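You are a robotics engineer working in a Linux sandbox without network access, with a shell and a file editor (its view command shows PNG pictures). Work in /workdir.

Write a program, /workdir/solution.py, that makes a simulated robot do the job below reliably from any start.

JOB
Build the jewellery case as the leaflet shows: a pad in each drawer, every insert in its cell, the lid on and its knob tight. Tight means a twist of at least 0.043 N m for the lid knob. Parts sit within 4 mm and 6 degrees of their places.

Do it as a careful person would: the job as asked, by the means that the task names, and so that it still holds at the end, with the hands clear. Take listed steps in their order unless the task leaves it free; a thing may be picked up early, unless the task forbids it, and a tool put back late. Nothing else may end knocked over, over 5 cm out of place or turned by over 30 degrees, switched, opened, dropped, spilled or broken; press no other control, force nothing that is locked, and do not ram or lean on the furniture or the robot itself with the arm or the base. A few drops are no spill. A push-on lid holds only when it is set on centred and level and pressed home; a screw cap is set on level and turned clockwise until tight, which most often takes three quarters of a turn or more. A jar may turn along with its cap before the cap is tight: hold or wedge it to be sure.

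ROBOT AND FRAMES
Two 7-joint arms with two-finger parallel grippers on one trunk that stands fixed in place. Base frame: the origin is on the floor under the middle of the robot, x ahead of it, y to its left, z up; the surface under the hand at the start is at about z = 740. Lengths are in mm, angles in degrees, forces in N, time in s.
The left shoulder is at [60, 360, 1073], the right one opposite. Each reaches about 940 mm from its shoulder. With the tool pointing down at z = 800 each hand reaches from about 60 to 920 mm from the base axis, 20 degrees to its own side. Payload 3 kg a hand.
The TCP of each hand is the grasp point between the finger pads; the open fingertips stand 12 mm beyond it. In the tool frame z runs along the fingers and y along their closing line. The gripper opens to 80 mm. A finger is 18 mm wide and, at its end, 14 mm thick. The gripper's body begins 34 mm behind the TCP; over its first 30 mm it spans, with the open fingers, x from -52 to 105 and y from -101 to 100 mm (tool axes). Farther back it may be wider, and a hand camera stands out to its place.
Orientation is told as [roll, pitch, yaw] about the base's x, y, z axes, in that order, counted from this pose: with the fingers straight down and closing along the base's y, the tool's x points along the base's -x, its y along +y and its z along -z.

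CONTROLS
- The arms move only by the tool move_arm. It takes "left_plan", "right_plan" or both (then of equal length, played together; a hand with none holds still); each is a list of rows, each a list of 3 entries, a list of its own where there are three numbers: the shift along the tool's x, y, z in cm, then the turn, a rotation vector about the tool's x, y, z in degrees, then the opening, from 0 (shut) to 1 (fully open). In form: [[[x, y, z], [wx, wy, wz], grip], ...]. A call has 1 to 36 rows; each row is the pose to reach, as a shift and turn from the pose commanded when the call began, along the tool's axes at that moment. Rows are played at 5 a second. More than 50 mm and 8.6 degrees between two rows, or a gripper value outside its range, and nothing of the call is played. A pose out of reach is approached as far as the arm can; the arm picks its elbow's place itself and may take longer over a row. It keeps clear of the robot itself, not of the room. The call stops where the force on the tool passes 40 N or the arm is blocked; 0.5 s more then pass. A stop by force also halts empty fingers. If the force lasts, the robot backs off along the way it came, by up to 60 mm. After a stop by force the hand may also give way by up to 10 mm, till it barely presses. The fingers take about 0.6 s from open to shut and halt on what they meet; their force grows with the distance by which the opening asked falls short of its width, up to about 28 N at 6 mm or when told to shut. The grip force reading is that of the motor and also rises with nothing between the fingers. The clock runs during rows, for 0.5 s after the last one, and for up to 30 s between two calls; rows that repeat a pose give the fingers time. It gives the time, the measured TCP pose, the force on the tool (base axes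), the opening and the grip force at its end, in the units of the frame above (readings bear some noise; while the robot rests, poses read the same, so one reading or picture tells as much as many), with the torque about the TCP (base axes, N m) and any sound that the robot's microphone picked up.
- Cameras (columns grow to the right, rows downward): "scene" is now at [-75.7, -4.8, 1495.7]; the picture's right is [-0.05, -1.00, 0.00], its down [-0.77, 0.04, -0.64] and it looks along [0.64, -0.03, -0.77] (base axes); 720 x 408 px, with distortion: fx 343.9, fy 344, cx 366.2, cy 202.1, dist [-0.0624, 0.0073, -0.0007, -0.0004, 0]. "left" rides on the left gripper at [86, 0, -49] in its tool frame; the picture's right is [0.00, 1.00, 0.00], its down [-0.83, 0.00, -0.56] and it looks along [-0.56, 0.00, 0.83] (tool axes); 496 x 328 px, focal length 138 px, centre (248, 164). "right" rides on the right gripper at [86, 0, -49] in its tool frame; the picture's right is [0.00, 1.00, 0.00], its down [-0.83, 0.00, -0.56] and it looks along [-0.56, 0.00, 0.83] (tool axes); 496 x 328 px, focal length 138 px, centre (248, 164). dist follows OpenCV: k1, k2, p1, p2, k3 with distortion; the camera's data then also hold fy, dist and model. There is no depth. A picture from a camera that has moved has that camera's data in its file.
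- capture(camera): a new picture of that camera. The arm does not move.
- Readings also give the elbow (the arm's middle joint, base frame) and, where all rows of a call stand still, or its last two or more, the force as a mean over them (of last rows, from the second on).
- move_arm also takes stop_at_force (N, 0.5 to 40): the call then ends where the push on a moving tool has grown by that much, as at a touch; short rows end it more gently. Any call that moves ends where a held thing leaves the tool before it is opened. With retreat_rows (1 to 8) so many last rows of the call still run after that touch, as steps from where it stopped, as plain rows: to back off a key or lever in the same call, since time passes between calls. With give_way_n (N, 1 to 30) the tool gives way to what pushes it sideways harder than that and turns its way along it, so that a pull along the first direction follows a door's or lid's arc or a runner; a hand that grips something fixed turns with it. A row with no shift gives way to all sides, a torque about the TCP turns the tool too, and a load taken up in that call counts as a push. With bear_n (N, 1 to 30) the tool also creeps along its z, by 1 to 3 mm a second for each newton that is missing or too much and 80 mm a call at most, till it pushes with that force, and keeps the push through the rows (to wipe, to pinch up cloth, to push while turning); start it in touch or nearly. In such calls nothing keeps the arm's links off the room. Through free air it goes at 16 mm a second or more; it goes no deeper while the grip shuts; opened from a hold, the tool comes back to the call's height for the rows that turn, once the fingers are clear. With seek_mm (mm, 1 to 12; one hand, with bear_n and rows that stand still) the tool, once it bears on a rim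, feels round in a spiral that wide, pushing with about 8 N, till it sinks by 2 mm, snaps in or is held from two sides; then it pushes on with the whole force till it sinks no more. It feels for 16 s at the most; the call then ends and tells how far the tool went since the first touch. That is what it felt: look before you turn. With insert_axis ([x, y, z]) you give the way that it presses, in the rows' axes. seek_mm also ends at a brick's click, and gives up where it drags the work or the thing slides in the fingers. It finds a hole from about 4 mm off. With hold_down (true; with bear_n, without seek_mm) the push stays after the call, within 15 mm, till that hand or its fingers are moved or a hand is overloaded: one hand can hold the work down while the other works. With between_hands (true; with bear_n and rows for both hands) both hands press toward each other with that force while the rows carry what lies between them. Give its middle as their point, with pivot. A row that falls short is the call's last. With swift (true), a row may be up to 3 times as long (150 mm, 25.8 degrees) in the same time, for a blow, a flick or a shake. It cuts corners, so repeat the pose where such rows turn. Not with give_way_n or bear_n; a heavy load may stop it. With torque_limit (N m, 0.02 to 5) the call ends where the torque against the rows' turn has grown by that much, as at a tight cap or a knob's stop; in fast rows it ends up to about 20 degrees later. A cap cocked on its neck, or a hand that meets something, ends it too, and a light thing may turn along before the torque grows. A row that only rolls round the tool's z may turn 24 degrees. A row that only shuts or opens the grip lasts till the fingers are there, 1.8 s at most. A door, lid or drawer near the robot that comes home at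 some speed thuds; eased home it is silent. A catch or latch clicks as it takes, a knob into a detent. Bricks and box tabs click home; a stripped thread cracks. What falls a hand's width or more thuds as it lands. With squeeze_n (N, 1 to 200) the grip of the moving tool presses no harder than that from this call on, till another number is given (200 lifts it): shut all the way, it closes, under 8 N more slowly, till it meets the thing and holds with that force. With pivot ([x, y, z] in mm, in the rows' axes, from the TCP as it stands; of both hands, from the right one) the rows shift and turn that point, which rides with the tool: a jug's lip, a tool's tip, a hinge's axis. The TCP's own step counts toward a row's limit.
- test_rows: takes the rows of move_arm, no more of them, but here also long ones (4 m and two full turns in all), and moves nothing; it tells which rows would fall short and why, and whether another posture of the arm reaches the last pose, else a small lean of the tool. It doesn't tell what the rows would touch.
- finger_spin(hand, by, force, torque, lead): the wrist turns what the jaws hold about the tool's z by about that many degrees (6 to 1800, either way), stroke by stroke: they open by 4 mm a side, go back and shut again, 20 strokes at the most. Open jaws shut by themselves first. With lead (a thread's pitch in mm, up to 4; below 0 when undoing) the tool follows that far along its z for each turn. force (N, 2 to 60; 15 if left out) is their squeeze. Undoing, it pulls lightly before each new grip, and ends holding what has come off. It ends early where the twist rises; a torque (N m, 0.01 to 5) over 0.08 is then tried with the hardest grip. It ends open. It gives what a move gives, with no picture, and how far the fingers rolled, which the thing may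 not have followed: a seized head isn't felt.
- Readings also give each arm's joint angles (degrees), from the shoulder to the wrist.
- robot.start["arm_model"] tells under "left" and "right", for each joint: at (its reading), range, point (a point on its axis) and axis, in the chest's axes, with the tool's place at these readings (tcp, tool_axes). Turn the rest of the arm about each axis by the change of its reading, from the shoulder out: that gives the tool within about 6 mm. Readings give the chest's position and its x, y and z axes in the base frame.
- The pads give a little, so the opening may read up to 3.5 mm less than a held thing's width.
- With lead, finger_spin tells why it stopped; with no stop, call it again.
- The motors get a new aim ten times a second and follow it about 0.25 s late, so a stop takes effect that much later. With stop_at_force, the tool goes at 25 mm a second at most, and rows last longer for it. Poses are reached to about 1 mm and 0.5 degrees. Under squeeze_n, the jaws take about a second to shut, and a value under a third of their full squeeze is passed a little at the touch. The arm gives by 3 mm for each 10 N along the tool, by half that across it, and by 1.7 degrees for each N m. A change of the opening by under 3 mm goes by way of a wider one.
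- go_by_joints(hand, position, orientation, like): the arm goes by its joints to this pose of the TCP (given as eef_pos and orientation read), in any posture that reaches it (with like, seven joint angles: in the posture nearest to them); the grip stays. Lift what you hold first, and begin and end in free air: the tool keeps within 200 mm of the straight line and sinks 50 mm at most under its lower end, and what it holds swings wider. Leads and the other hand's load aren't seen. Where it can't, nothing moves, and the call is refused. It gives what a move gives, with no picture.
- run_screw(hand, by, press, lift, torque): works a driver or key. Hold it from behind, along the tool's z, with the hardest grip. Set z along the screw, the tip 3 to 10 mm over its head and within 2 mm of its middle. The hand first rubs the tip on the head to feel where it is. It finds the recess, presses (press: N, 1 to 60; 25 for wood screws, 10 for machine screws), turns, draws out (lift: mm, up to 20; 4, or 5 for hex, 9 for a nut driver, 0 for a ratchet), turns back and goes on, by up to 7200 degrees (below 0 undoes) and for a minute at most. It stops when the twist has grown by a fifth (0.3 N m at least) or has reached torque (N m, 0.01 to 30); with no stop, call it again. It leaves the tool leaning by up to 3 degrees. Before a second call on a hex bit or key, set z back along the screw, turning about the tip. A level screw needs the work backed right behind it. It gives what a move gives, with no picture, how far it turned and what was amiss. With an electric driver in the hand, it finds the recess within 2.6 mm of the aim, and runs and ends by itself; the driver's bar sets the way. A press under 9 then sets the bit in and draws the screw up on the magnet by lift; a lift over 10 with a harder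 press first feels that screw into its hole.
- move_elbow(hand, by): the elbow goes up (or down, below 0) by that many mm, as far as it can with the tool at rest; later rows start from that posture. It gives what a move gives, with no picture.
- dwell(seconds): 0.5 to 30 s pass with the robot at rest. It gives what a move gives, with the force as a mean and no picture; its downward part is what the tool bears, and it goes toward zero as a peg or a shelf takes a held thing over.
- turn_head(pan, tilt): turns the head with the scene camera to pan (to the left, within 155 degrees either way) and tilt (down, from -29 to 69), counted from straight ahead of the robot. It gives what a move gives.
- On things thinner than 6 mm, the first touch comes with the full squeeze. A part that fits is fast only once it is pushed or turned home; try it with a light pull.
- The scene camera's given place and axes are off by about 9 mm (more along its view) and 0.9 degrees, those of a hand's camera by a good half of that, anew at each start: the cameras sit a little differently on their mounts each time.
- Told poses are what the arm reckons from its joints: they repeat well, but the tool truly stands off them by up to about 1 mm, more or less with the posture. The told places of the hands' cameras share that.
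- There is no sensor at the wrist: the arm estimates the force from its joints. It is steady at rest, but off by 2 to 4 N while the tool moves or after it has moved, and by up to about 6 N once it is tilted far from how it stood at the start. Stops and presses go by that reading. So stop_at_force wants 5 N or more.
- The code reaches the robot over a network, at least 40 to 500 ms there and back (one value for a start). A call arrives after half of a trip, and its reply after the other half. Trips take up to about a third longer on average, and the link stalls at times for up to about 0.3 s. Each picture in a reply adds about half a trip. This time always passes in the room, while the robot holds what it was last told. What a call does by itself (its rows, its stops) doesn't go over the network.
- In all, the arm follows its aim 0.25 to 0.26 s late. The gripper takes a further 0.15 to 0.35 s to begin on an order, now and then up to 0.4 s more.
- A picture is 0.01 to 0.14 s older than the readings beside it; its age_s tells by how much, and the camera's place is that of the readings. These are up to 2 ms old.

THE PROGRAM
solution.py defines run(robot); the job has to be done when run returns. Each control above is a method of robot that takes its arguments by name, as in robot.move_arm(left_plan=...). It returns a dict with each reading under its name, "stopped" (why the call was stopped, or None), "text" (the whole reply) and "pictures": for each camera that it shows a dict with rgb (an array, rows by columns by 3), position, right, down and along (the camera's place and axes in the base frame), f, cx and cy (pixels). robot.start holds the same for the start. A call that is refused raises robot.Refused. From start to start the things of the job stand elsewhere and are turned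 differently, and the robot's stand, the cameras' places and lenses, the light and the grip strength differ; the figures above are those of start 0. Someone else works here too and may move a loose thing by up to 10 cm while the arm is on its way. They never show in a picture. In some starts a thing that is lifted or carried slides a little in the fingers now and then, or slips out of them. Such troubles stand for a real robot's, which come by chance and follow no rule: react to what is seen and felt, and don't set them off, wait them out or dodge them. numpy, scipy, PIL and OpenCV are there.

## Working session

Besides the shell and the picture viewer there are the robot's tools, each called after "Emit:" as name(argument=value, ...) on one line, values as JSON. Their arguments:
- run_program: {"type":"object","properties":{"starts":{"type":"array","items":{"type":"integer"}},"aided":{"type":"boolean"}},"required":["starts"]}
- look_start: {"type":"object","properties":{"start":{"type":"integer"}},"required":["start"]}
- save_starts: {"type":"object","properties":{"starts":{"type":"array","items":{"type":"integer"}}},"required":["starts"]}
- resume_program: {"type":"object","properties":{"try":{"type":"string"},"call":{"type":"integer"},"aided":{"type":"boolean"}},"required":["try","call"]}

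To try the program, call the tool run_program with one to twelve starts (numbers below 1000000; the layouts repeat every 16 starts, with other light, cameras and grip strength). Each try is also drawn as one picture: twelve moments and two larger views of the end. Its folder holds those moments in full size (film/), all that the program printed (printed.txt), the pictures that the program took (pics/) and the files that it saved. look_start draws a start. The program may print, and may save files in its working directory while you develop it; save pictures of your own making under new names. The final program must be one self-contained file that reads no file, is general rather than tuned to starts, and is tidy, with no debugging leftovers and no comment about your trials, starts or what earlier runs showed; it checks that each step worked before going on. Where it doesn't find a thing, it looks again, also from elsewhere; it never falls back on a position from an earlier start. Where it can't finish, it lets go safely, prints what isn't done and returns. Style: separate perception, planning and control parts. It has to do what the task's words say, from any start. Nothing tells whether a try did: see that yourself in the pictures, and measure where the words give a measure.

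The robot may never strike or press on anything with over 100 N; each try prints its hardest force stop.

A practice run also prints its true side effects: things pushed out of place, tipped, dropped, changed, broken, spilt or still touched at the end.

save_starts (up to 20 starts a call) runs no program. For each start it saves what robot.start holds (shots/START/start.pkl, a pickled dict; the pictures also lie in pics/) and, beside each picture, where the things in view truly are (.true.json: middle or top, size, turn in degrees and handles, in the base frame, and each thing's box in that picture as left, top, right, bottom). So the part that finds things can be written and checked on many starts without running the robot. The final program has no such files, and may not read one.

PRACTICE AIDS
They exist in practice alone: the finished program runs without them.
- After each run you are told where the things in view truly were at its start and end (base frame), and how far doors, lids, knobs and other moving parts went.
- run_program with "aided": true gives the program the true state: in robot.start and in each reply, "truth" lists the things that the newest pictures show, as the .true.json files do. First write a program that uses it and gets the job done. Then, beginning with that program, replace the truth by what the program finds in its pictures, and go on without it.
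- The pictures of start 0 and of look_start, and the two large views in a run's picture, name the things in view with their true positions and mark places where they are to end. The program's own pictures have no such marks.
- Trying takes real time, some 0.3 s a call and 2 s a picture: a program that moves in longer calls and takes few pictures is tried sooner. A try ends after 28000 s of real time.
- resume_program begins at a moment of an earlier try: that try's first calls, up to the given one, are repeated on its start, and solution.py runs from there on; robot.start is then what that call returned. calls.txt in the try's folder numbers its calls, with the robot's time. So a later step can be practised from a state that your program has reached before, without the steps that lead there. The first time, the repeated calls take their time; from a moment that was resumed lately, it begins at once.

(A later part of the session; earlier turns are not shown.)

```bash
cd /workdir && cat src/70_job.py
```

```text
TIGHT = 0.07      # N m; the job asks for 0.043


class Builder(Handler):
    """Does the steps of the leaflet."""

    def __init__(self, robot):
        super().__init__(robot)
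        self.case, self.places, self.site, self.sited = None, [], None, False
        self.refusal = robot.Refused
        self.pressed = set()      # fallen parts that have been pressed on where they lay

    # ------------------------------------------------------------------------------------ fitting

    def inspect(self, plan, place):
        """Looks at the place from above. False if it, or the part, is no longer where the plan has it."""
        arm, host, before, seat = plan.arm, place.host, place.host.pose, plan.thing.seat
        tool = host.pose @ place.way(plan.grasp, plan.goal)[0] @ plan.grasp.pose
        view = self.look_down(arm, tool, host.position[2] + place.rim, 60, (120, 90, 60, 30) if place.shape is DRAWER else BACKS.get(host.shape))
        if host.host is not None:
            self.bench.measure(host, view, (10, 10, 0.3, 0, 0, 10))
        elif not self.locate(arm, host, view):
            return False
        return close(before, host.pose, 10, 8) and close(seat, plan.thing.seat, 10, 8)

    def line_up(self, plan, place):
        """Holds the part just over its place, corrected by a look at both from close by. False if the place has moved."""
        arm, thing, host = plan.arm, plan.thing, place.host

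        def entry():
            return host.pose @ place.way(plan.grasp, plan.goal)[0] @ inverse(thing.seat)

        self.travel(arm, raised(entry(), 5), rest=3)
        view = arm.look()
        if place.shape is not PILLOW:
            self.bench.measure_held(thing, view)
        if not self.bench.measure(host, view, (1, 1, 0.03, 0, 0, 0.5), (4, 2.5, 1.5)):
            if not self.inspect(plan, place):
                return False
            self.travel(arm, raised(entry(), 5))
        return arm.arrive(entry(), 10 * UP, apply(thing.seat, thing.shape.vertices))

    def lower_in(self, plan, place):
        """Lowers the part into its place, feeling round if it meets the rim. True if it got in."""
        arm, thing, host = plan.arm, plan.thing, place.host
        _, inside, release = (host.pose @ pose for pose in place.way(plan.grasp, plan.goal))
        allowed = 8 if place.shape in DIVIDERS else 2

        def short():
            return thing.position[2] - inside[2, 3]

        arm.feel(-(short() + (0 if place.shape in DROPPED_IN else 3)) * UP, 7, 2.5)
        if short() > allowed and place.shape is not ROLL:
            arm.press(8, seek_mm=2.5)
        note("short", short())
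        if short() > allowed:
            return False
        start, move = arm.pose, (release - inside)[:3, 3]
        for _ in range(2 * bool(place.off_wall)):
            rest = move * (1 - (arm.pose - start)[:3, 3] @ move / (move @ move))
            arm.go(make_pose(rest) @ arm.aim, rest=2)
            note("sideways", move, (arm.pose - start)[:3, 3])
        return True

    def press_down(self, arm, place, thing, clear):
        """Presses on a part with the shut fingertips, from that height. True if it is as low as it belongs."""
        top = thing.position + place.host.pose[:3, :3] @ (0, 1.5 * place.off_wall, thing.shape.height - 2 * (thing.shape is PILLOW))
        touch = self.planner.pressing_pose(arm, thing, top)
        arm.go(raised(arm.aim, clear + TIP - arm.aim[2, 3]))
        if touch is None:
            return True
        arm.go(raised(touch, clear - top[2]), grip=0, rest=4)
        for force in (7, 12):
            arm.feel((touch[2, 3] - 3 - arm.pose[2, 3]) * UP, force, 3)
            excess = arm.pose[2, 3] - touch[2, 3]
            if excess < 1.6:
                break
        note("excess", thing, excess)
        arm.go(raised(arm.aim, clear + TIP - arm.aim[2, 3]))
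        if excess > 2.6:
            thing.ride(None)
            self.bench.lost = thing
        return excess <= 2.6

    def fit_insert(self, plan, place):
        arm, thing = plan.arm, plan.thing
        if not (self.line_up(plan, place) and self.lower_in(plan, place)):
            return False
        if place.shape is LID:
            arm.press(15)
        top = thing.position[2] + thing.shape.height
        arm.let_go(place.host, plan.goal)
        if place.shape in DIVIDERS:
            arm.go(raised(arm.aim, 30))
            return True
        return self.press_down(arm, place, thing, top + 6)

    def fit_knob(self, plan, place):
        return self.line_up(plan, place) and self.lower_in(plan, place) and self.tighten(plan.arm, plan.thing, place)

    def tighten(self, arm, knob, place):
        """Turns the knob that sits on the stud between the fingers. True if it is tight and all the way down."""
        centre, top = arm.pose[:3, 3], knob.position[2] + KNOB.height
        knob.host, knob.seat, arm.load = place.host, shift(z=KNOB_HOME), None
        for _ in range(8):
            tight = arm.spin(360, TIGHT)
            arm.go(make_pose(centre, arm.aim[:3, :3]), rest=2)
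            tight = tight and arm.spin(90, TIGHT)
            if tight:
                break
        else:
            self.bench.lost = knob
        return self.press_down(arm, place, knob, top + 6) and tight

    def start_drawer(self, plan, place):
        """Slides the drawer into its bay as far as the hand can go."""
        arm, drawer, case = plan.arm, plan.thing, place.host
        way = [case.pose @ pose @ inverse(drawer.seat) for pose in place.way(plan.grasp, plan.goal)]
        arm.go(raised(arm.aim, BAY_FLOOR + 1.4))
        arm.arrive(way[0], -8 * case.pose[:3, 1], apply(drawer.seat, DRAWER.vertices))
        rows = [between(a, b, k / count) for a, b, count in zip(way, way[1:], (4, 2, 5, 5)) for k in range(1, count + 1)]
        arm.play([arm.aim @ inverse(way[0]) @ row for row in rows], stop_at_force=10)
        self.leave_drawer(arm, place)

    def leave_drawer(self, arm, place):
        note("drawer in", (inverse(place.host.pose) @ arm.load.pose)[:3, 3], arm.force, arm.reply["stopped"])
        place.begun = arm.load
        arm.let_go(place.host, place.drawn(place.stands_out(arm.load.pose)))
        arm.go(raised(arm.aim, 22))

    def drawer_out(self, arm, place):
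        """Looks by how much a drawer stands out of the bay; infinite if there is none in it."""
        case = place.host
        front = case.pose @ tool_pose((place.seat[0, 3], -CASE_SIZE[1] / 2, 0), 90)
        view = self.look_down(arm, front, TABLE_Z + CASE_SIZE[2], 60, (30, 0))
        if not self.locate(arm, case, view):
            raise Setback("the case has moved")
        return drawer_overhang(view, lambda out: case.pose @ place.drawn(out))

    def slide_drawer(self, arm, drawer, place):
        """Takes a drawer by its front, levels it and slides it on till the hand comes to the case."""
        goal = DRAWER_FRONT_GRASP.on(drawer)
        self.travel(arm, raised(goal, 18), DRAWER_FRONT_GRASP.opening, rest=1)
        if arm.feel(goal[:3, 3] - arm.pose[:3, 3], 8, 5) > 2.5 or not arm.take(drawer, DRAWER_FRONT_GRASP):
            arm.go(raised(arm.aim, 22))
            return
        outs = np.linspace(place.stands_out(drawer.pose), 31, 12)
        rows = [place.host.pose @ shift(0, -out, 1) @ place.seat @ inverse(drawer.seat) for out in outs]
        arm.play(rows[:1] + rows, stop_at_force=10)
        self.leave_drawer(arm, place)

    def push_drawer(self, arm, drawer, distance):
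        """Pushes on the drawer's front, over its knob, with the shut fingertips."""
        touch = drawer.pose @ tool_pose((0, -DRAWER_SIZE[1] / 2 - 10.6, 22.5 + TIP), 90, -8)
        inward = drawer.pose[:3, 1]
        self.travel(arm, raised(make_pose(-10 * inward) @ touch, 15), 0, rest=2)
        arm.feel(-15 * UP, 7, 5)
        short = arm.feel((10 + distance + 2) * inward, 10, 5)
        drawer.pose = make_pose((distance + 2 - short) * inward) @ drawer.pose
        arm.go(make_pose(-12 * inward) @ arm.aim)

    def shut_drawer(self, place):
        """Brings a drawer home that has been started into its bay."""
        drawer = place.begun
        arm = min(self.arms, key=lambda arm: arm.reach.cost(DRAWER_FRONT_GRASP.on(drawer)) + 2 * arm.parked)
        for tolerance in (1.6, 1.6, 1.6, 2.1, 2.6, 3.1):
            out = self.drawer_out(arm, place)
            note("out", out)
            if out < tolerance:
                drawer.seat, place.part, place.begun = place.seat, drawer, None
                return
            if out > DRAWER_SIZE[1] - 12:
                drawer.ride(None)
                self.bench.lost, place.begun = drawer, None
                return
            drawer.seat = place.drawn(out)
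            if out > 45:
                self.slide_drawer(arm, drawer, place)
            else:
                self.push_drawer(arm, drawer, out)
        raise Stuck("a drawer jams in its bay")

    # ------------------------------------------------------------------------------------- the job

    def open_places(self):
        return [place for place in self.places if place.part is None]

    def needs_lane(self):
        return any(place.shape is DRAWER for place in self.open_places())

    def reserved(self):
        """The room that must stay free round the case."""
        site = self.case.pose if self.site is None else self.site
        return [Thing(CASE_ROOM, site)] + [Thing(LANE, site)] * self.needs_lane()

    def make_way(self, thing):
        """One step toward having a thing at a free spot, best at one from which it can be taken to its place later."""
        case, planner, reserved = self.case, self.planner, self.reserved()
        place = next(place for place in self.open_places() if place.shape is thing.shape)

        def onward():
            start, case.pose = case.pose, case.pose if self.site is None else self.site
            plan = planner.direct(thing, place)
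            case.pose = start
            return cost_of(plan)

        plan = planner.move_aside(thing, reserved, onward) or planner.move_aside(thing, reserved) or planner.shove_free(thing)
        note("aside", thing, plan and (plan.cost, plan.arm.name, plan.goal[:2, 3]))
        if plan is None:
            self.make_room(thing)
        else:
            self.carry_out(plan)

    def make_room(self, thing):
        """Gets a neighbour away from a thing that the hand can't get at."""
        plan = self.planner.room_for(thing, self.reserved(), self.open_places())
        note("room", thing, plan and (plan.thing, plan.cost, plan.arm.name, plan.goal[:2, 3]))
        if plan is None:
            raise Stuck(f"the {thing.shape.name} can't be taken hold of")
        self.carry_out(plan)

    def set_up_case(self):
        """One step toward having the case at a site where it can be filled."""
        case, planner = self.case, self.planner
        if self.site is None:
            self.site = planner.site(case, self.open_places(), self.needs_lane())
        if self.site is None:
            raise Stuck("there is no room for the case")
        for thing in planner.in_the_way(case, self.site):
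            return self.make_way(thing)
        site, self.site = self.site, None
        self.sited = close(site, case.pose, 5, 4)
        if not self.sited:
            plan = planner.put_down(planner.picks(case, MOVING_GRASPS[CASE]), site, Space(self.bench, [case]))
            self.sited = plan is not None and self.carry_out(plan)

    def fill(self, place):
        """One step toward having a part in the place."""
        if place.host is self.case and not self.planner.stands_well(self.case, place):
            self.sited = False
            return
        spare = [thing for thing in self.bench.all(place.shape) if thing.host is None or thing.host.shape is RACK]
        spare = [thing for thing in spare if place.is_ready_for(thing)] or spare
        in_lane = self.planner.in_lane(self.case, self.case.pose) if place.shape is DRAWER else []
        spare = [thing for thing in spare if thing in in_lane] or spare
        plan = cheapest(self.planner.direct(thing, place) for thing in spare)
        note("fill", place.name, plan and (plan.cost, plan.arm.name, plan.thing.position))
        blockers = [thing for thing in in_lane if plan is None or thing is not plan.thing]
        if blockers or plan is None:
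            self.make_way(min(blockers or spare, key=place.is_ready_for))
        elif not place.is_ready_for(plan.thing):
            self.carry_out(plan)
        elif self.inspect(plan, place) and self.pick(plan):
            if {DRAWER: self.start_drawer, KNOB: self.fit_knob}.get(place.shape, self.fit_insert)(plan, place):
                place.part = plan.thing

    def recover(self):
        """Finds the lost thing. Unless it stands on the table or lies where it belongs, takes one step toward that."""
        bench, thing = self.bench, self.bench.lost
        self.find_lost()
        places = [place for place in self.open_places() if place.shape is thing.shape]
        seats = [(place, place.seat_of(thing)) for place in places if place.seat_of(thing) is not None]
        racked = [(rack, seat) for rack in bench.all(RACK) for shape, seat in RACK_SEATS
                  if shape is thing.shape and tilt_of(thing.pose) < 12 and mismatch(shape, rack.pose @ seat, thing.pose) < 8]
        bench.lost = None
        if seats and thing not in self.pressed:
            place, thing.seat = seats[0]
            thing.host = place.host
            self.settle(place, thing)
        elif racked:
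            thing.ride(racked[0][0])
        elif not stands_on_table(thing):
            bench.lost = thing
            self.pressed.discard(thing)
            self.right(thing, places)

    def right(self, thing, places):
        """One step toward having a fallen thing upright on the table or, if it is a flat divider, in its place."""
        passing = self.planner.hand_over(thing, places[0]) if lies_flat(thing) else None
        way = None if passing else self.planner.turn_over(thing, self.reserved())
        if way is not None:
            self.turn_over(*way)
        elif passing is None:
            self.make_room(thing)
        elif self.hand_over(*passing):
            self.bench.lost = None
            if self.fit_insert(passing[1], places[0]):
                places[0].part = thing

    def settle(self, place, thing):
        """Goes on with a part that has fallen into its place."""
        if thing.shape is DRAWER:
            place.begun = thing
            return
        plan = self.planner.service(place)
        if plan is None:
            raise Stuck(f"{place.name} is out of reach")
        self.pressed.add(thing)
        thing.seat, clear = plan.goal, place.host.position[2] + place.rim + thing.shape.height + 6
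        arm, tool = plan.arm, plan.grasp.on(thing)
        self.travel(arm, raised(tool, clear + TIP - tool[2, 3]), plan.grasp.opening * (thing.shape is KNOB), rest=2)
        if thing.shape is KNOB:
            arm.feel(tool[:3, 3] - arm.pose[:3, 3], 8, 5)
        if self.tighten(arm, thing, place) if thing.shape is KNOB else self.press_down(arm, place, thing, clear):
            place.part = thing

    def step(self, place):
        for arm in self.arms:
            if arm.load is not None:
                return self.set_down(arm, self.reserved())
        if self.bench.lost is not None:
            return self.recover()
        if place.begun is not None:
            return self.shut_drawer(place)
        return self.fill(place) if self.sited else self.set_up_case()

    def build(self):
        if self.case is None:
            self.survey()
            self.case = self.bench.all(CASE)[0]
            self.places = leaflet_places(self.case, self.bench.all(DRAWER), self.bench.all(LID)[0])
            checkpoint(self)
        while self.open_places():
            place = self.open_places()[0]
            for _ in range(30):
                try:
                    self.step(place)
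                except (Setback, self.refusal) as why:
                    note("SETBACK", why)
                checkpoint(self)
                if place.part is not None:
                    break
            else:
                raise Stuck(f"{place.name} doesn't go in")

    def withdraw(self):
        """Lays down whatever is still held, and takes the hands clear."""
        for arm in self.arms:
            with contextlib.suppress(Setback, Stuck, self.refusal):
                if arm.load is not None:
                    self.set_down(arm, [])
            with contextlib.suppress(Setback, self.refusal):
                if arm.load is not None:
                    arm.feel((TABLE_Z - arm.aim[2, 3]) * UP, 7, 5)
                    arm.let_go(None, arm.load.pose)
        for arm in self.arms:
            with contextlib.suppress(Setback, self.refusal):
                self.park(arm)


def run(robot):
    builder = Builder(robot)
    try:
        builder.build()
        print("The jewellery case is built.")
    except (Setback, Stuck, robot.Refused) as why:
        undone = [place.name for place in builder.open_places()] or ["everything"]
        print(f"Stopped, because {why}. Not done: {', '.join(undone)}.")
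    finally:
        builder.withdraw()
```

```bash
cd /workdir && cat src/38_bench.py src/40_reach.py dev/debug.py dev/force.py dev/e7.py sm.sh lg.sh
```

```text
STOCK = [CASE, FULL_RACK, LID, KNOB] + [DRAWER, PAD, ROLL] * 3 + [STUD_PAD, PILLOW] * 2
LANDMARKS = [CASE, FULL_RACK, LID] + [DRAWER, PAD] * 3 + [STUD_PAD] * 2
LEAST_SUPPORT = collections.defaultdict(lambda: 0.42, {PILLOW: 0.3, ROLL: 0.55})


class Bench:
    """What is known of the table and of the things on it."""

    def __init__(self, things=(), ground=None):
        self.things, self.ground, self.lost = list(things), ground, None
        self.lengthwise = collections.Counter()     # for each pillow, the evidence that its x is the longer side
        self.misses = collections.Counter()         # for a thing and a grasp, how often the fingers came back empty

    def without(self, things):
        return Bench([thing for thing in self.things if not any(thing is out or thing.rides(out) for out in things)], self.ground)

    def take_stock(self, views):
        """Calibrates the cameras and finds all the parts. Returns the shapes that are missing."""
        landmarks = find(LANDMARKS, views, WHOLE_TABLE, least=0.04)
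        if len(landmarks) < 3:
            return STOCK
        calibrate([thing for thing in landmarks if thing.shape not in (CASE, FULL_RACK)], views, (6, 4, 2.5))
        self.ground = Ground(views, find(LANDMARKS, views, WHOLE_TABLE))
        self.things = find(STOCK, views, WHOLE_TABLE, self.ground.room > 8)
        calibrate([thing for thing in self.things if thing.shape is not PILLOW], views, (2.5, 1.5))
        missing = list(STOCK)
        for thing in self.things:
            missing.remove(thing.shape)
        for rack in self.all(FULL_RACK):
            rack.shape = RACK
            self.things += [Thing(shape, seat, rack) for shape, seat in RACK_SEATS]
        return missing

    def all(self, shape):
        return [thing for thing in self.things if thing.shape is shape]

    def loose(self):
        return [thing for thing in self.things if thing.host is None and thing.shape is not RACK]

    def near(self, thing, margin=60):
        return [other for other in self.things if other is not thing and np.linalg.norm(
            other.position[:2] - thing.position[:2]) < other.shape.radius + thing.shape.radius + margin]

    def measure(self, thing, view, freedom, reaches=(5, 3, 2, 1.5), about=np.eye(4)):
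        """Corrects a thing's pose from a close view. False, and no change, if the view doesn't show it there."""
        before = thing.pose
        share = fit_pose(thing, [view], np.array(freedom, float), self.near(thing), reaches, about)
        note("measure", thing, share, to_vector(inverse(before @ about) @ thing.pose @ about), view)
        if share < LEAST_SUPPORT[thing.shape]:
            thing.pose = before
        return share >= LEAST_SUPPORT[thing.shape]

    def measure_standing(self, thing, view):
        """The same for a thing that stands on the table."""
        before = thing.pose
        share = fit_standing(thing, [view], self.near(thing), (6, 3, 2, 1.5))
        note("standing", thing, share, to_vector(inverse(before) @ thing.pose), view)
        if share < LEAST_SUPPORT[thing.shape]:
            thing.pose = before
            return False
        if thing.shape is DRAWER:
            face_drawer(thing, [view])
        if thing.shape is PILLOW:
            thing.pose = thing.pose @ turn(z=90 * round((yaw_of(before) - yaw_of(thing.pose)) / 90))
            self.lengthwise[thing] += centre_pillow(thing, view)
            note("lengthwise", self.lengthwise[thing])
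            if self.lengthwise[thing] < 0:
                thing.pose, self.lengthwise[thing] = thing.pose @ turn(z=90), -self.lengthwise[thing]
        return True

    def measure_held(self, thing, view):
        """The same for a thing in the fingers, which may have slid down or swung between them."""
        seat, corners = thing.seat, thing.shape.vertices
        freedom = (0.05, 0.02, 6, 0.02, 5, 10 if thing.shape is LID else 0.02)
        self.measure(thing, view, freedom, (7, 4, 2.5, 1.5), inverse(seat) @ shift(z=TIP / 2))
        if np.abs(apply(thing.seat, corners) - apply(seat, corners)).max() < 1.5 and thing.shape is not LID:
            thing.seat = seat

    def patch_round(self, thing, spot, radius):
        """The part of the table that a thing can cover if its middle is within the radius of a spot."""
        radius += thing.shape.radius
        grid = Grid(np.maximum(spot[:2] - radius, WHOLE_TABLE.low), np.minimum(spot[:2] + radius, WHOLE_TABLE.high))
        return Patch(grid, self.without([thing]).things, self.ground)

    def stand_at(self, thing, pose, views):
        """Notes that a thing stands on the table, facing about as before unless the views tell otherwise."""
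        thing.host, thing.pose = None, standing(*apply(pose, thing.shape.middle)[:2], TABLE_Z, yaw_of(facing(pose, thing.pose)))
        self.lengthwise[thing] = 0
        if thing.shape is DRAWER:
            face_drawer(thing, views)

    def search(self, thing, views):
        """Looks for a thing that isn't where it was. True if it is found standing on the table."""
        found = self.patch_round(thing, thing.position, 160).find(thing.shape, views, 0.15)
        note("search", thing, [t.position for t in found])
        if found:
            self.stand_at(thing, found[0].pose, views)
        return bool(found)

    def search_fallen(self, thing, views, spot, radius):
        """Looks round a spot for a thing that may lie any way up. True if it is found."""
        guesses = [thing.pose] + [rack.pose @ seat for rack in self.all(RACK) for shape, seat in RACK_SEATS if shape is thing.shape
                                  and not any(other.host is rack and close(other.seat, seat, 8, 360) for other in self.things)]
        patch = self.patch_round(thing, spot, radius)
        if thing.shape is PILLOW:
            pose = PillowSearch(views, patch).result(0.19 if radius > 100 else 0.29)
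        else:
            pose = Search(thing.shape, views, patch).result(guesses)
        if pose is not None and stands_on_table(Thing(thing.shape, pose)):
            self.stand_at(thing, pose, views)
        elif pose is not None:
            thing.pose = facing(pose, thing.pose) if thing.shape is CASE else pose
        return pose is not None

    def keep_track(self, view, apart_from):
        """Follows the loose things in a view that have been moved since they were last seen."""
        for thing in self.loose():
            if thing is not apart_from and np.linalg.norm(thing.position[:2] - view.tool[:2, 3]) < 200:
                edges = Edges(view, thing, self.near(thing, 120)).search(3)
                if len(edges.points) > 12 and support([edges], 2.0) < 0.2:
                    self.search(thing, [view])

# ======================================================================================== planning

UPPER_ARM, FOREARM, LONGEST_STRETCH = 327.0, 393.0, 695.0


class Reach:
    """Which tool poses an arm can take, and the ways between them."""

    def __init__(self, start, name):
        model = start["arm_model"][name]
        self.shoulder = np.add(start["chest position"], model["point"][1])
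        self.side = 1.0 if name == "left" else -1.0
        self.shoulder_sense = np.sign(model["axis"][0][2])
        self.wrist_sense = -np.sign(np.dot(model["axis"][6], model["tool_axes"][2]))
        low, high = model["range"][6]
        self.wrist_middle, self.wrist_span = self.wrist_sense * (low + high) / 2, (high - low) / 2
        self.missed = []      # goals that the arm didn't get to

    def bearing(self, pose):
        x, y = pose[:2, 3] - self.shoulder[:2]
        return np.degrees(np.arctan2(y, x))

    def wrist_turn(self, pose):
        """The last joint's angle, counted from the middle of its range."""
        return wrap(tool_yaw(pose) - self.bearing(pose) - self.wrist_middle)

    def posture(self, pose):
        """Rough joint angles for a pose with the elbow up."""
        wrist = self.wrist_sense * (self.wrist_turn(pose) + self.wrist_middle)
        return [float(self.shoulder_sense * self.bearing(pose)), 25.0, 0.0, 100.0, 0.0, 75.0, float(wrist)]

    def easy_pose(self, start, spot):
        """The tool pointing down at a spot, mirrored to the arm's side, with the last joint as near as is easy to how it starts."""
        spot = make_pose(np.multiply(spot, (1, self.side, 1)))
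        return tool_pose(spot[:3, 3], np.clip(self.wrist_turn(start), -110, 110) + self.wrist_middle + self.bearing(spot))

    def wrist(self, pose):
        """Where the wrist is, counted from the shoulder."""
        axis = pose[:3, 2]
        to_flange = pose[:3, 3] - 210 * axis - self.shoulder
        outward = to_flange - (to_flange @ axis) * axis
        return to_flange - 88 * outward / np.linalg.norm(outward)

    def cost(self, pose):
        """Grows as the pose nears the arm's limits, or those at which the wrist flips over; infinite beyond the limits."""
        outward, sideways, upward = (turn(z=-self.bearing(pose)) @ pose)[:3, 2]
        wrist_room = self.wrist_span - abs(self.wrist_turn(pose)) - 1.3 * abs(np.degrees(np.arcsin(sideways)))
        wrist = self.wrist(pose)
        stretch, from_other_shoulder = np.linalg.norm([wrist, wrist + (0, 2 * self.shoulder[1], 0)], axis=1)
        if not 225 < stretch < LONGEST_STRETCH or wrist_room < 14 or from_other_shoulder < 290:
            return np.inf
        at_wrist = np.arccos((FOREARM ** 2 + stretch ** 2 - UPPER_ARM ** 2) / (2 * FOREARM * stretch))
        forearm_slope = np.arcsin(wrist[2] / stretch) - at_wrist - np.radians(12)
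        bend = outward * np.sin(forearm_slope) - upward * np.cos(forearm_slope)
        cost = max(0.0, stretch - 620) / 60 + max(0.0, 35 - wrist_room) / 20 + 4 * max(0.0, abs(sideways) - 2 * bend - 0.1)
        return cost + 3 * sum(close(pose, goal, 70, 25) for goal in self.missed)

    def leg(self, start, goal, step=45.0):
        """Rows on a straight line that speed up and slow down gently, turning the way the wrist allows."""
        yaws = [self.wrist_turn(pose) + self.bearing(pose) + self.wrist_middle for pose in (start, goal)]
        ends = np.array([np.r_[to_vector(turn(z=-yaw) @ pose @ TOOL_DOWN)[3:5], yaw, pose[:3, 3]]
                         for yaw, pose in zip(yaws, (start, goal))])
        change = ends[1] - ends[0]
        count = int(np.ceil(max(np.linalg.norm(change[3:]) / step, np.linalg.norm(change[:3]) / 7.5, 1)))
        speeds = np.convolve(np.ones(count), np.ones(min(count, 3)))
        states = ends[0] + np.cumsum(speeds)[:, None] / speeds.sum() * change
        return [standing(*state[3:], state[2]) @ turn(*state[:2]) @ TOOL_DOWN for state in states]


# ---- development only
import pickle, os, sys, types, io, time, traceback
np.set_printoptions(precision=2, suppress=True, linewidth=200)
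_S = dict(calls=0, t=0, looks=0, bench=None)
_log = open("log.txt", "w")
_SHAPES = {s.name: s for s in (CASE, LID, KNOB, FULL_RACK, DRAWER, PAD, ROLL, STUD_PAD, PILLOW, RACK, LONG_DIVIDER, SHORT_DIVIDER)}


def _fmt(a):
    if isinstance(a, Thing): return a.shape.name
    if isinstance(a, View): return "v%d" % getattr(a, "n", -1)
    if isinstance(a, (float, np.floating)): return "%.2f" % a
    if isinstance(a, (tuple, list)): return "(" + ",".join(_fmt(b) for b in a) + ")"
    return str(a)


def _told(reply):
    return [l[:230] for l in reply["text"].split("\n") if l and not l.startswith(("left_", "right_", "chest", "head", "t:"))]


def note(*a):
    _log.write("[%d %.0f] " % (_S["calls"], _S["t"]) + " ".join(_fmt(b) for b in a) + "\n"); _log.flush()
    if isinstance(a[-1], View) and hasattr(a[-1], "n"):
        pickle.dump([(t.shape.name, t.pose) for t in _S["bench"].things], open("look%03d.after" % a[-1].n, "wb"))


class _Proxy:
    def __init__(self, robot): self._r, self.start, self.Refused = robot, robot.start, robot.Refused
    def __getattr__(self, name):
        def call(**kw):
            reply = getattr(self._r, name)(**kw)
            _S["calls"] += 1; _S["t"] = reply.get("t", _S["t"]); _S["reply"] = reply
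            if reply.get("stopped") and name != "finger_spin" and "stop_at_force" not in kw: note("STOPPED", reply["stopped"])
            extra = [l for l in reply["text"].split("\n") if l.lower().startswith(("sound", "heard", "micro"))]
            if extra: note("SOUND", *extra)
            return reply
        return call


_look = Arm.look
def _dev_look(self):
    view = _look(self); view.n = _S["looks"]; _S["looks"] += 1
    things = [(t.shape.name, t.pose) for t in _S["bench"].things]
    note("JOINTS", self.name, [int(j) for j in self.joints])
    pickle.dump(dict(pic=_S["reply"]["pictures"][self.name], pose=self.pose, op=self.opening, arm=self.name, cam=dict(self.camera.__dict__),
                     things=things, hosts=[None if t.host is None else _S['bench'].things.index(t.host) if t.host in _S['bench'].things else -1 for t in _S['bench'].things], call=_S["calls"], truth=_S["reply"].get("truth")), open("look%03d.pkl" % view.n, "wb"))
    truth = _S["reply"].get("truth")
    if truth and self.load is not None:
        t = self.load; mid = apply(t.pose, (t.shape.vertices.min(axis=0) + t.shape.vertices.max(axis=0)) / 2)
        items = truth["things"] if isinstance(truth, dict) else truth
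        best = min((i for i in items if "centre" in i), key=lambda i: np.linalg.norm(mid - i["centre"]))
        if np.linalg.norm(mid - best["centre"]) < 25:
            note("TRUE", best["name"], "tool-axes", (best["centre"] - mid) @ self.pose[:3, :3], "yaw", wrap(best.get("yaw", 0) - yaw_of(t.pose), 90), "tilt", best.get("tilt"))
    return view
Arm.look = _dev_look


class _P(pickle.Pickler):
    def persistent_id(self, o):
        if isinstance(o, _Proxy): return "robot"
        if isinstance(o, type) and o.__name__ == "Refused": return "robot"
        if isinstance(o, Shape) and o.name in _SHAPES: return o.name
        if isinstance(o, type) and globals().get(o.__name__) is o and o.__module__ == __name__: return "class " + o.__name__


def checkpoint(builder):
    note("CHECKPOINT")
    for arm in builder.arms: arm.reply = {k: v for k, v in arm.reply.items() if k != "pictures"}
    _P(open("state%d.pkl" % _S["calls"], "wb")).dump((builder, _S["calls"], _S["looks"]))


def run(robot):
    robot = _Proxy(robot)
    if "arm_model" not in robot.start or robot.start["t"] > 0:
        class U(pickle.Unpickler):
            def persistent_load(self, i): return robot if i == "robot" else globals()[i[6:]] if i.startswith("class ") else _SHAPES[i]
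        builder, _S["calls"], _S["looks"] = U(open("/workdir/runs/" + RESUME + ".pkl", "rb")).load()
    else:
        builder = Builder(robot)
    _S["bench"] = builder.bench
    t0 = time.process_time()
    try:
        builder.refusal = robot.Refused; builder.__dict__.setdefault("pressed", set()); builder.bench.__dict__.setdefault("misses", collections.Counter()); [a.reach.__dict__.setdefault("missed", []) for a in builder.arms]
        globals().get("experiment", Builder.build)(builder)
    except Exception:
        note("EXC", traceback.format_exc()[-900:]); print(traceback.format_exc().strip().split("\n")[-1][-100:])
    if "experiment" not in globals(): builder.withdraw()
    note("cpu", time.process_time() - t0)

FORCE, LATE = {}, 0.3
_rng = np.random.default_rng(int(time.time() * 1000) % 100000 + os.getpid())
_move, _step, _once = Handler.move, Builder.step, set()
Builder.step = lambda self, place: (_S.__setitem__('place', id(place)), _step(self, place))[1]
def _dev_move(self, arm, goal, grip=None, rest=0):
    if arm.load is not None and gap(arm.aim, goal)[0] > 60 and self.bench.lost is None and (_S.get('place'), arm.load.shape) not in _once and _rng.random() < FORCE.get(arm.load.shape.name, 0):
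        _once.add((_S.get('place'), arm.load.shape))
        rows = self.planner.carriage(arm, goal); n = len(rows)
        k = int(_rng.integers(max(3, n - 12), n)) if _rng.random() < LATE else int(_rng.integers(3, max(4, n - 6)))
        rows = rows + [rows[-1]] * 4
        if k > 28: arm.play(rows[:k - 20]); rows = rows[k - 20:]; k = 20
        steps = [to_vector(inverse(arm.aim) @ pose) for pose in rows[:k + 5]]
        plan = [[(s[:3] / 10).tolist(), s[3:].tolist(), 0 if i < k else min(1, (arm.grasp.width + 14) / 80)] for i, s in enumerate(steps)]
        note("FORCED", arm.load, k, n, (rows[k + 1] @ arm.load.seat)[:3, 3])
        arm.read(arm.robot.move_arm(**{arm.name + "_plan": plan})); arm.aim = arm.pose; arm.grip = arm.opening
        opening, arm.opening = arm.opening, 0.0
        try: arm.check_load()
        finally: arm.opening = opening
    return _move(self, arm, goal, grip, rest)
Handler.move = _dev_move

import copy
FORCE.update({"drawer pad": 0.2, "drawer": 0.2, "long divider": 0.4, "short divider": 0.3, "ring roll": 0.4, "stud pad": 0.6, "watch pillow": 0.6, "lid": 0.5, "knob": 1.0, "case": 0.2}); LATE = 0.2
def experiment(b):
    for _ in range(4):
        try:
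            b.build(); break
        except Stuck as why:
            note("STUCK", why); print("stuck:", why)
            thing, b.bench.lost = b.bench.lost, None
            if not b.places or thing is None or thing.shape in (CASE, DRAWER, LID): break
            next(p for p in b.open_places() if p.shape is thing.shape).part = thing
            thing.ride(Thing(KNOB, np.eye(4)))
    b.withdraw()
_fl = Handler.find_lost
def _dev_find(self):
    try: _fl(self)
    finally:
        t = self.bench.lost; tr = _S["reply"].get("truth") or []; tr = tr["things"] if isinstance(tr, dict) else tr
        c = [i for i in tr if "centre" in i and t.shape.name in i["name"]]
        best = min(c, key=lambda i: np.linalg.norm(t.centre - i["centre"]), default=None)
        note("FOUND", t, t.centre, tilt_of(t.pose), "true", best and (best["centre"], best["tilt"]))
Handler.find_lost = _dev_find
#!/bin/bash
# sm.sh batch : recoveries in short
for r in /workdir/runs/$1_start*; do echo "== ${r##*/} $(grep -c '] grip ' $r/log.txt) grips"; python - $r/log.txt <<'P'
import sys,re
forced=False; out=[]
for l in open(sys.argv[1]):
    m=re.match(r'\[(\d+) \d+\] (.*)',l)
    if not m: continue
    n,t=m.groups(); t=re.sub(r'\s+',' ',t).replace('[ ','[').replace(' ]',']')
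    if t.startswith('FORCED'): forced=True
    elif t.startswith('DROPPED'): out.append('\n %s %s%s:'%(n,'' if forced else 'REAL ',t[8:t.index(' [')])); forced=False
    elif t.startswith('FOUND'):
        v=[float(x) for x in re.findall(r'-?\d+\.?\d*',t)]
        out.append(' [%s z%d t%d%s]'%(n,v[2]-740,v[3],' ?' if len(v)<8 else '' if max(abs(v[i]-v[i+4]) for i in range(3))<2.6 and abs(v[3]-v[7])<8 else ' true d%d z%d t%d'%(((v[0]-v[4])**2+(v[1]-v[5])**2)**.5,v[6]-740,v[7])))
    elif t.startswith('turn over'): out.append(' turn')
    elif t.startswith(('pick failed','STUCK','travel failed','STOPPED','EXC','refused')) or t.startswith('SETBACK') and 'slipped' not in t:
        s=' <%s %s>'%(n,t[:40])
        out.append(s)
    elif t.startswith('excess') and float(t.split()[-1])>2.6: out.append('\n %s %s'%(n,t))
s=''.join(out); print('\n'.join(x[:420] for x in s.split('\n') if x))
P
done
#!/bin/bash
# lg.sh run [from-call] [to-call] [exclude-regex]
awk -v a=${2:-0} -v b=${3:-9999} '{c=substr($1,2)+0; if(substr($1,1,1)=="[" && c>=a && c<=b) print}' /workdir/runs/$1/log.txt | grep -v "CHECKPOINT\|${4:-arrive}" | sed 's/  */ /g; s/\[ /[/g; s/ \]/]/g; s/-0\. /0 /g; s/ 0\. / 0 /g;s/ 0\. / 0 /g; s/^\[\([0-9]*\) [0-9]*\]/\1/' | cut -c1-${W:-150}
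```

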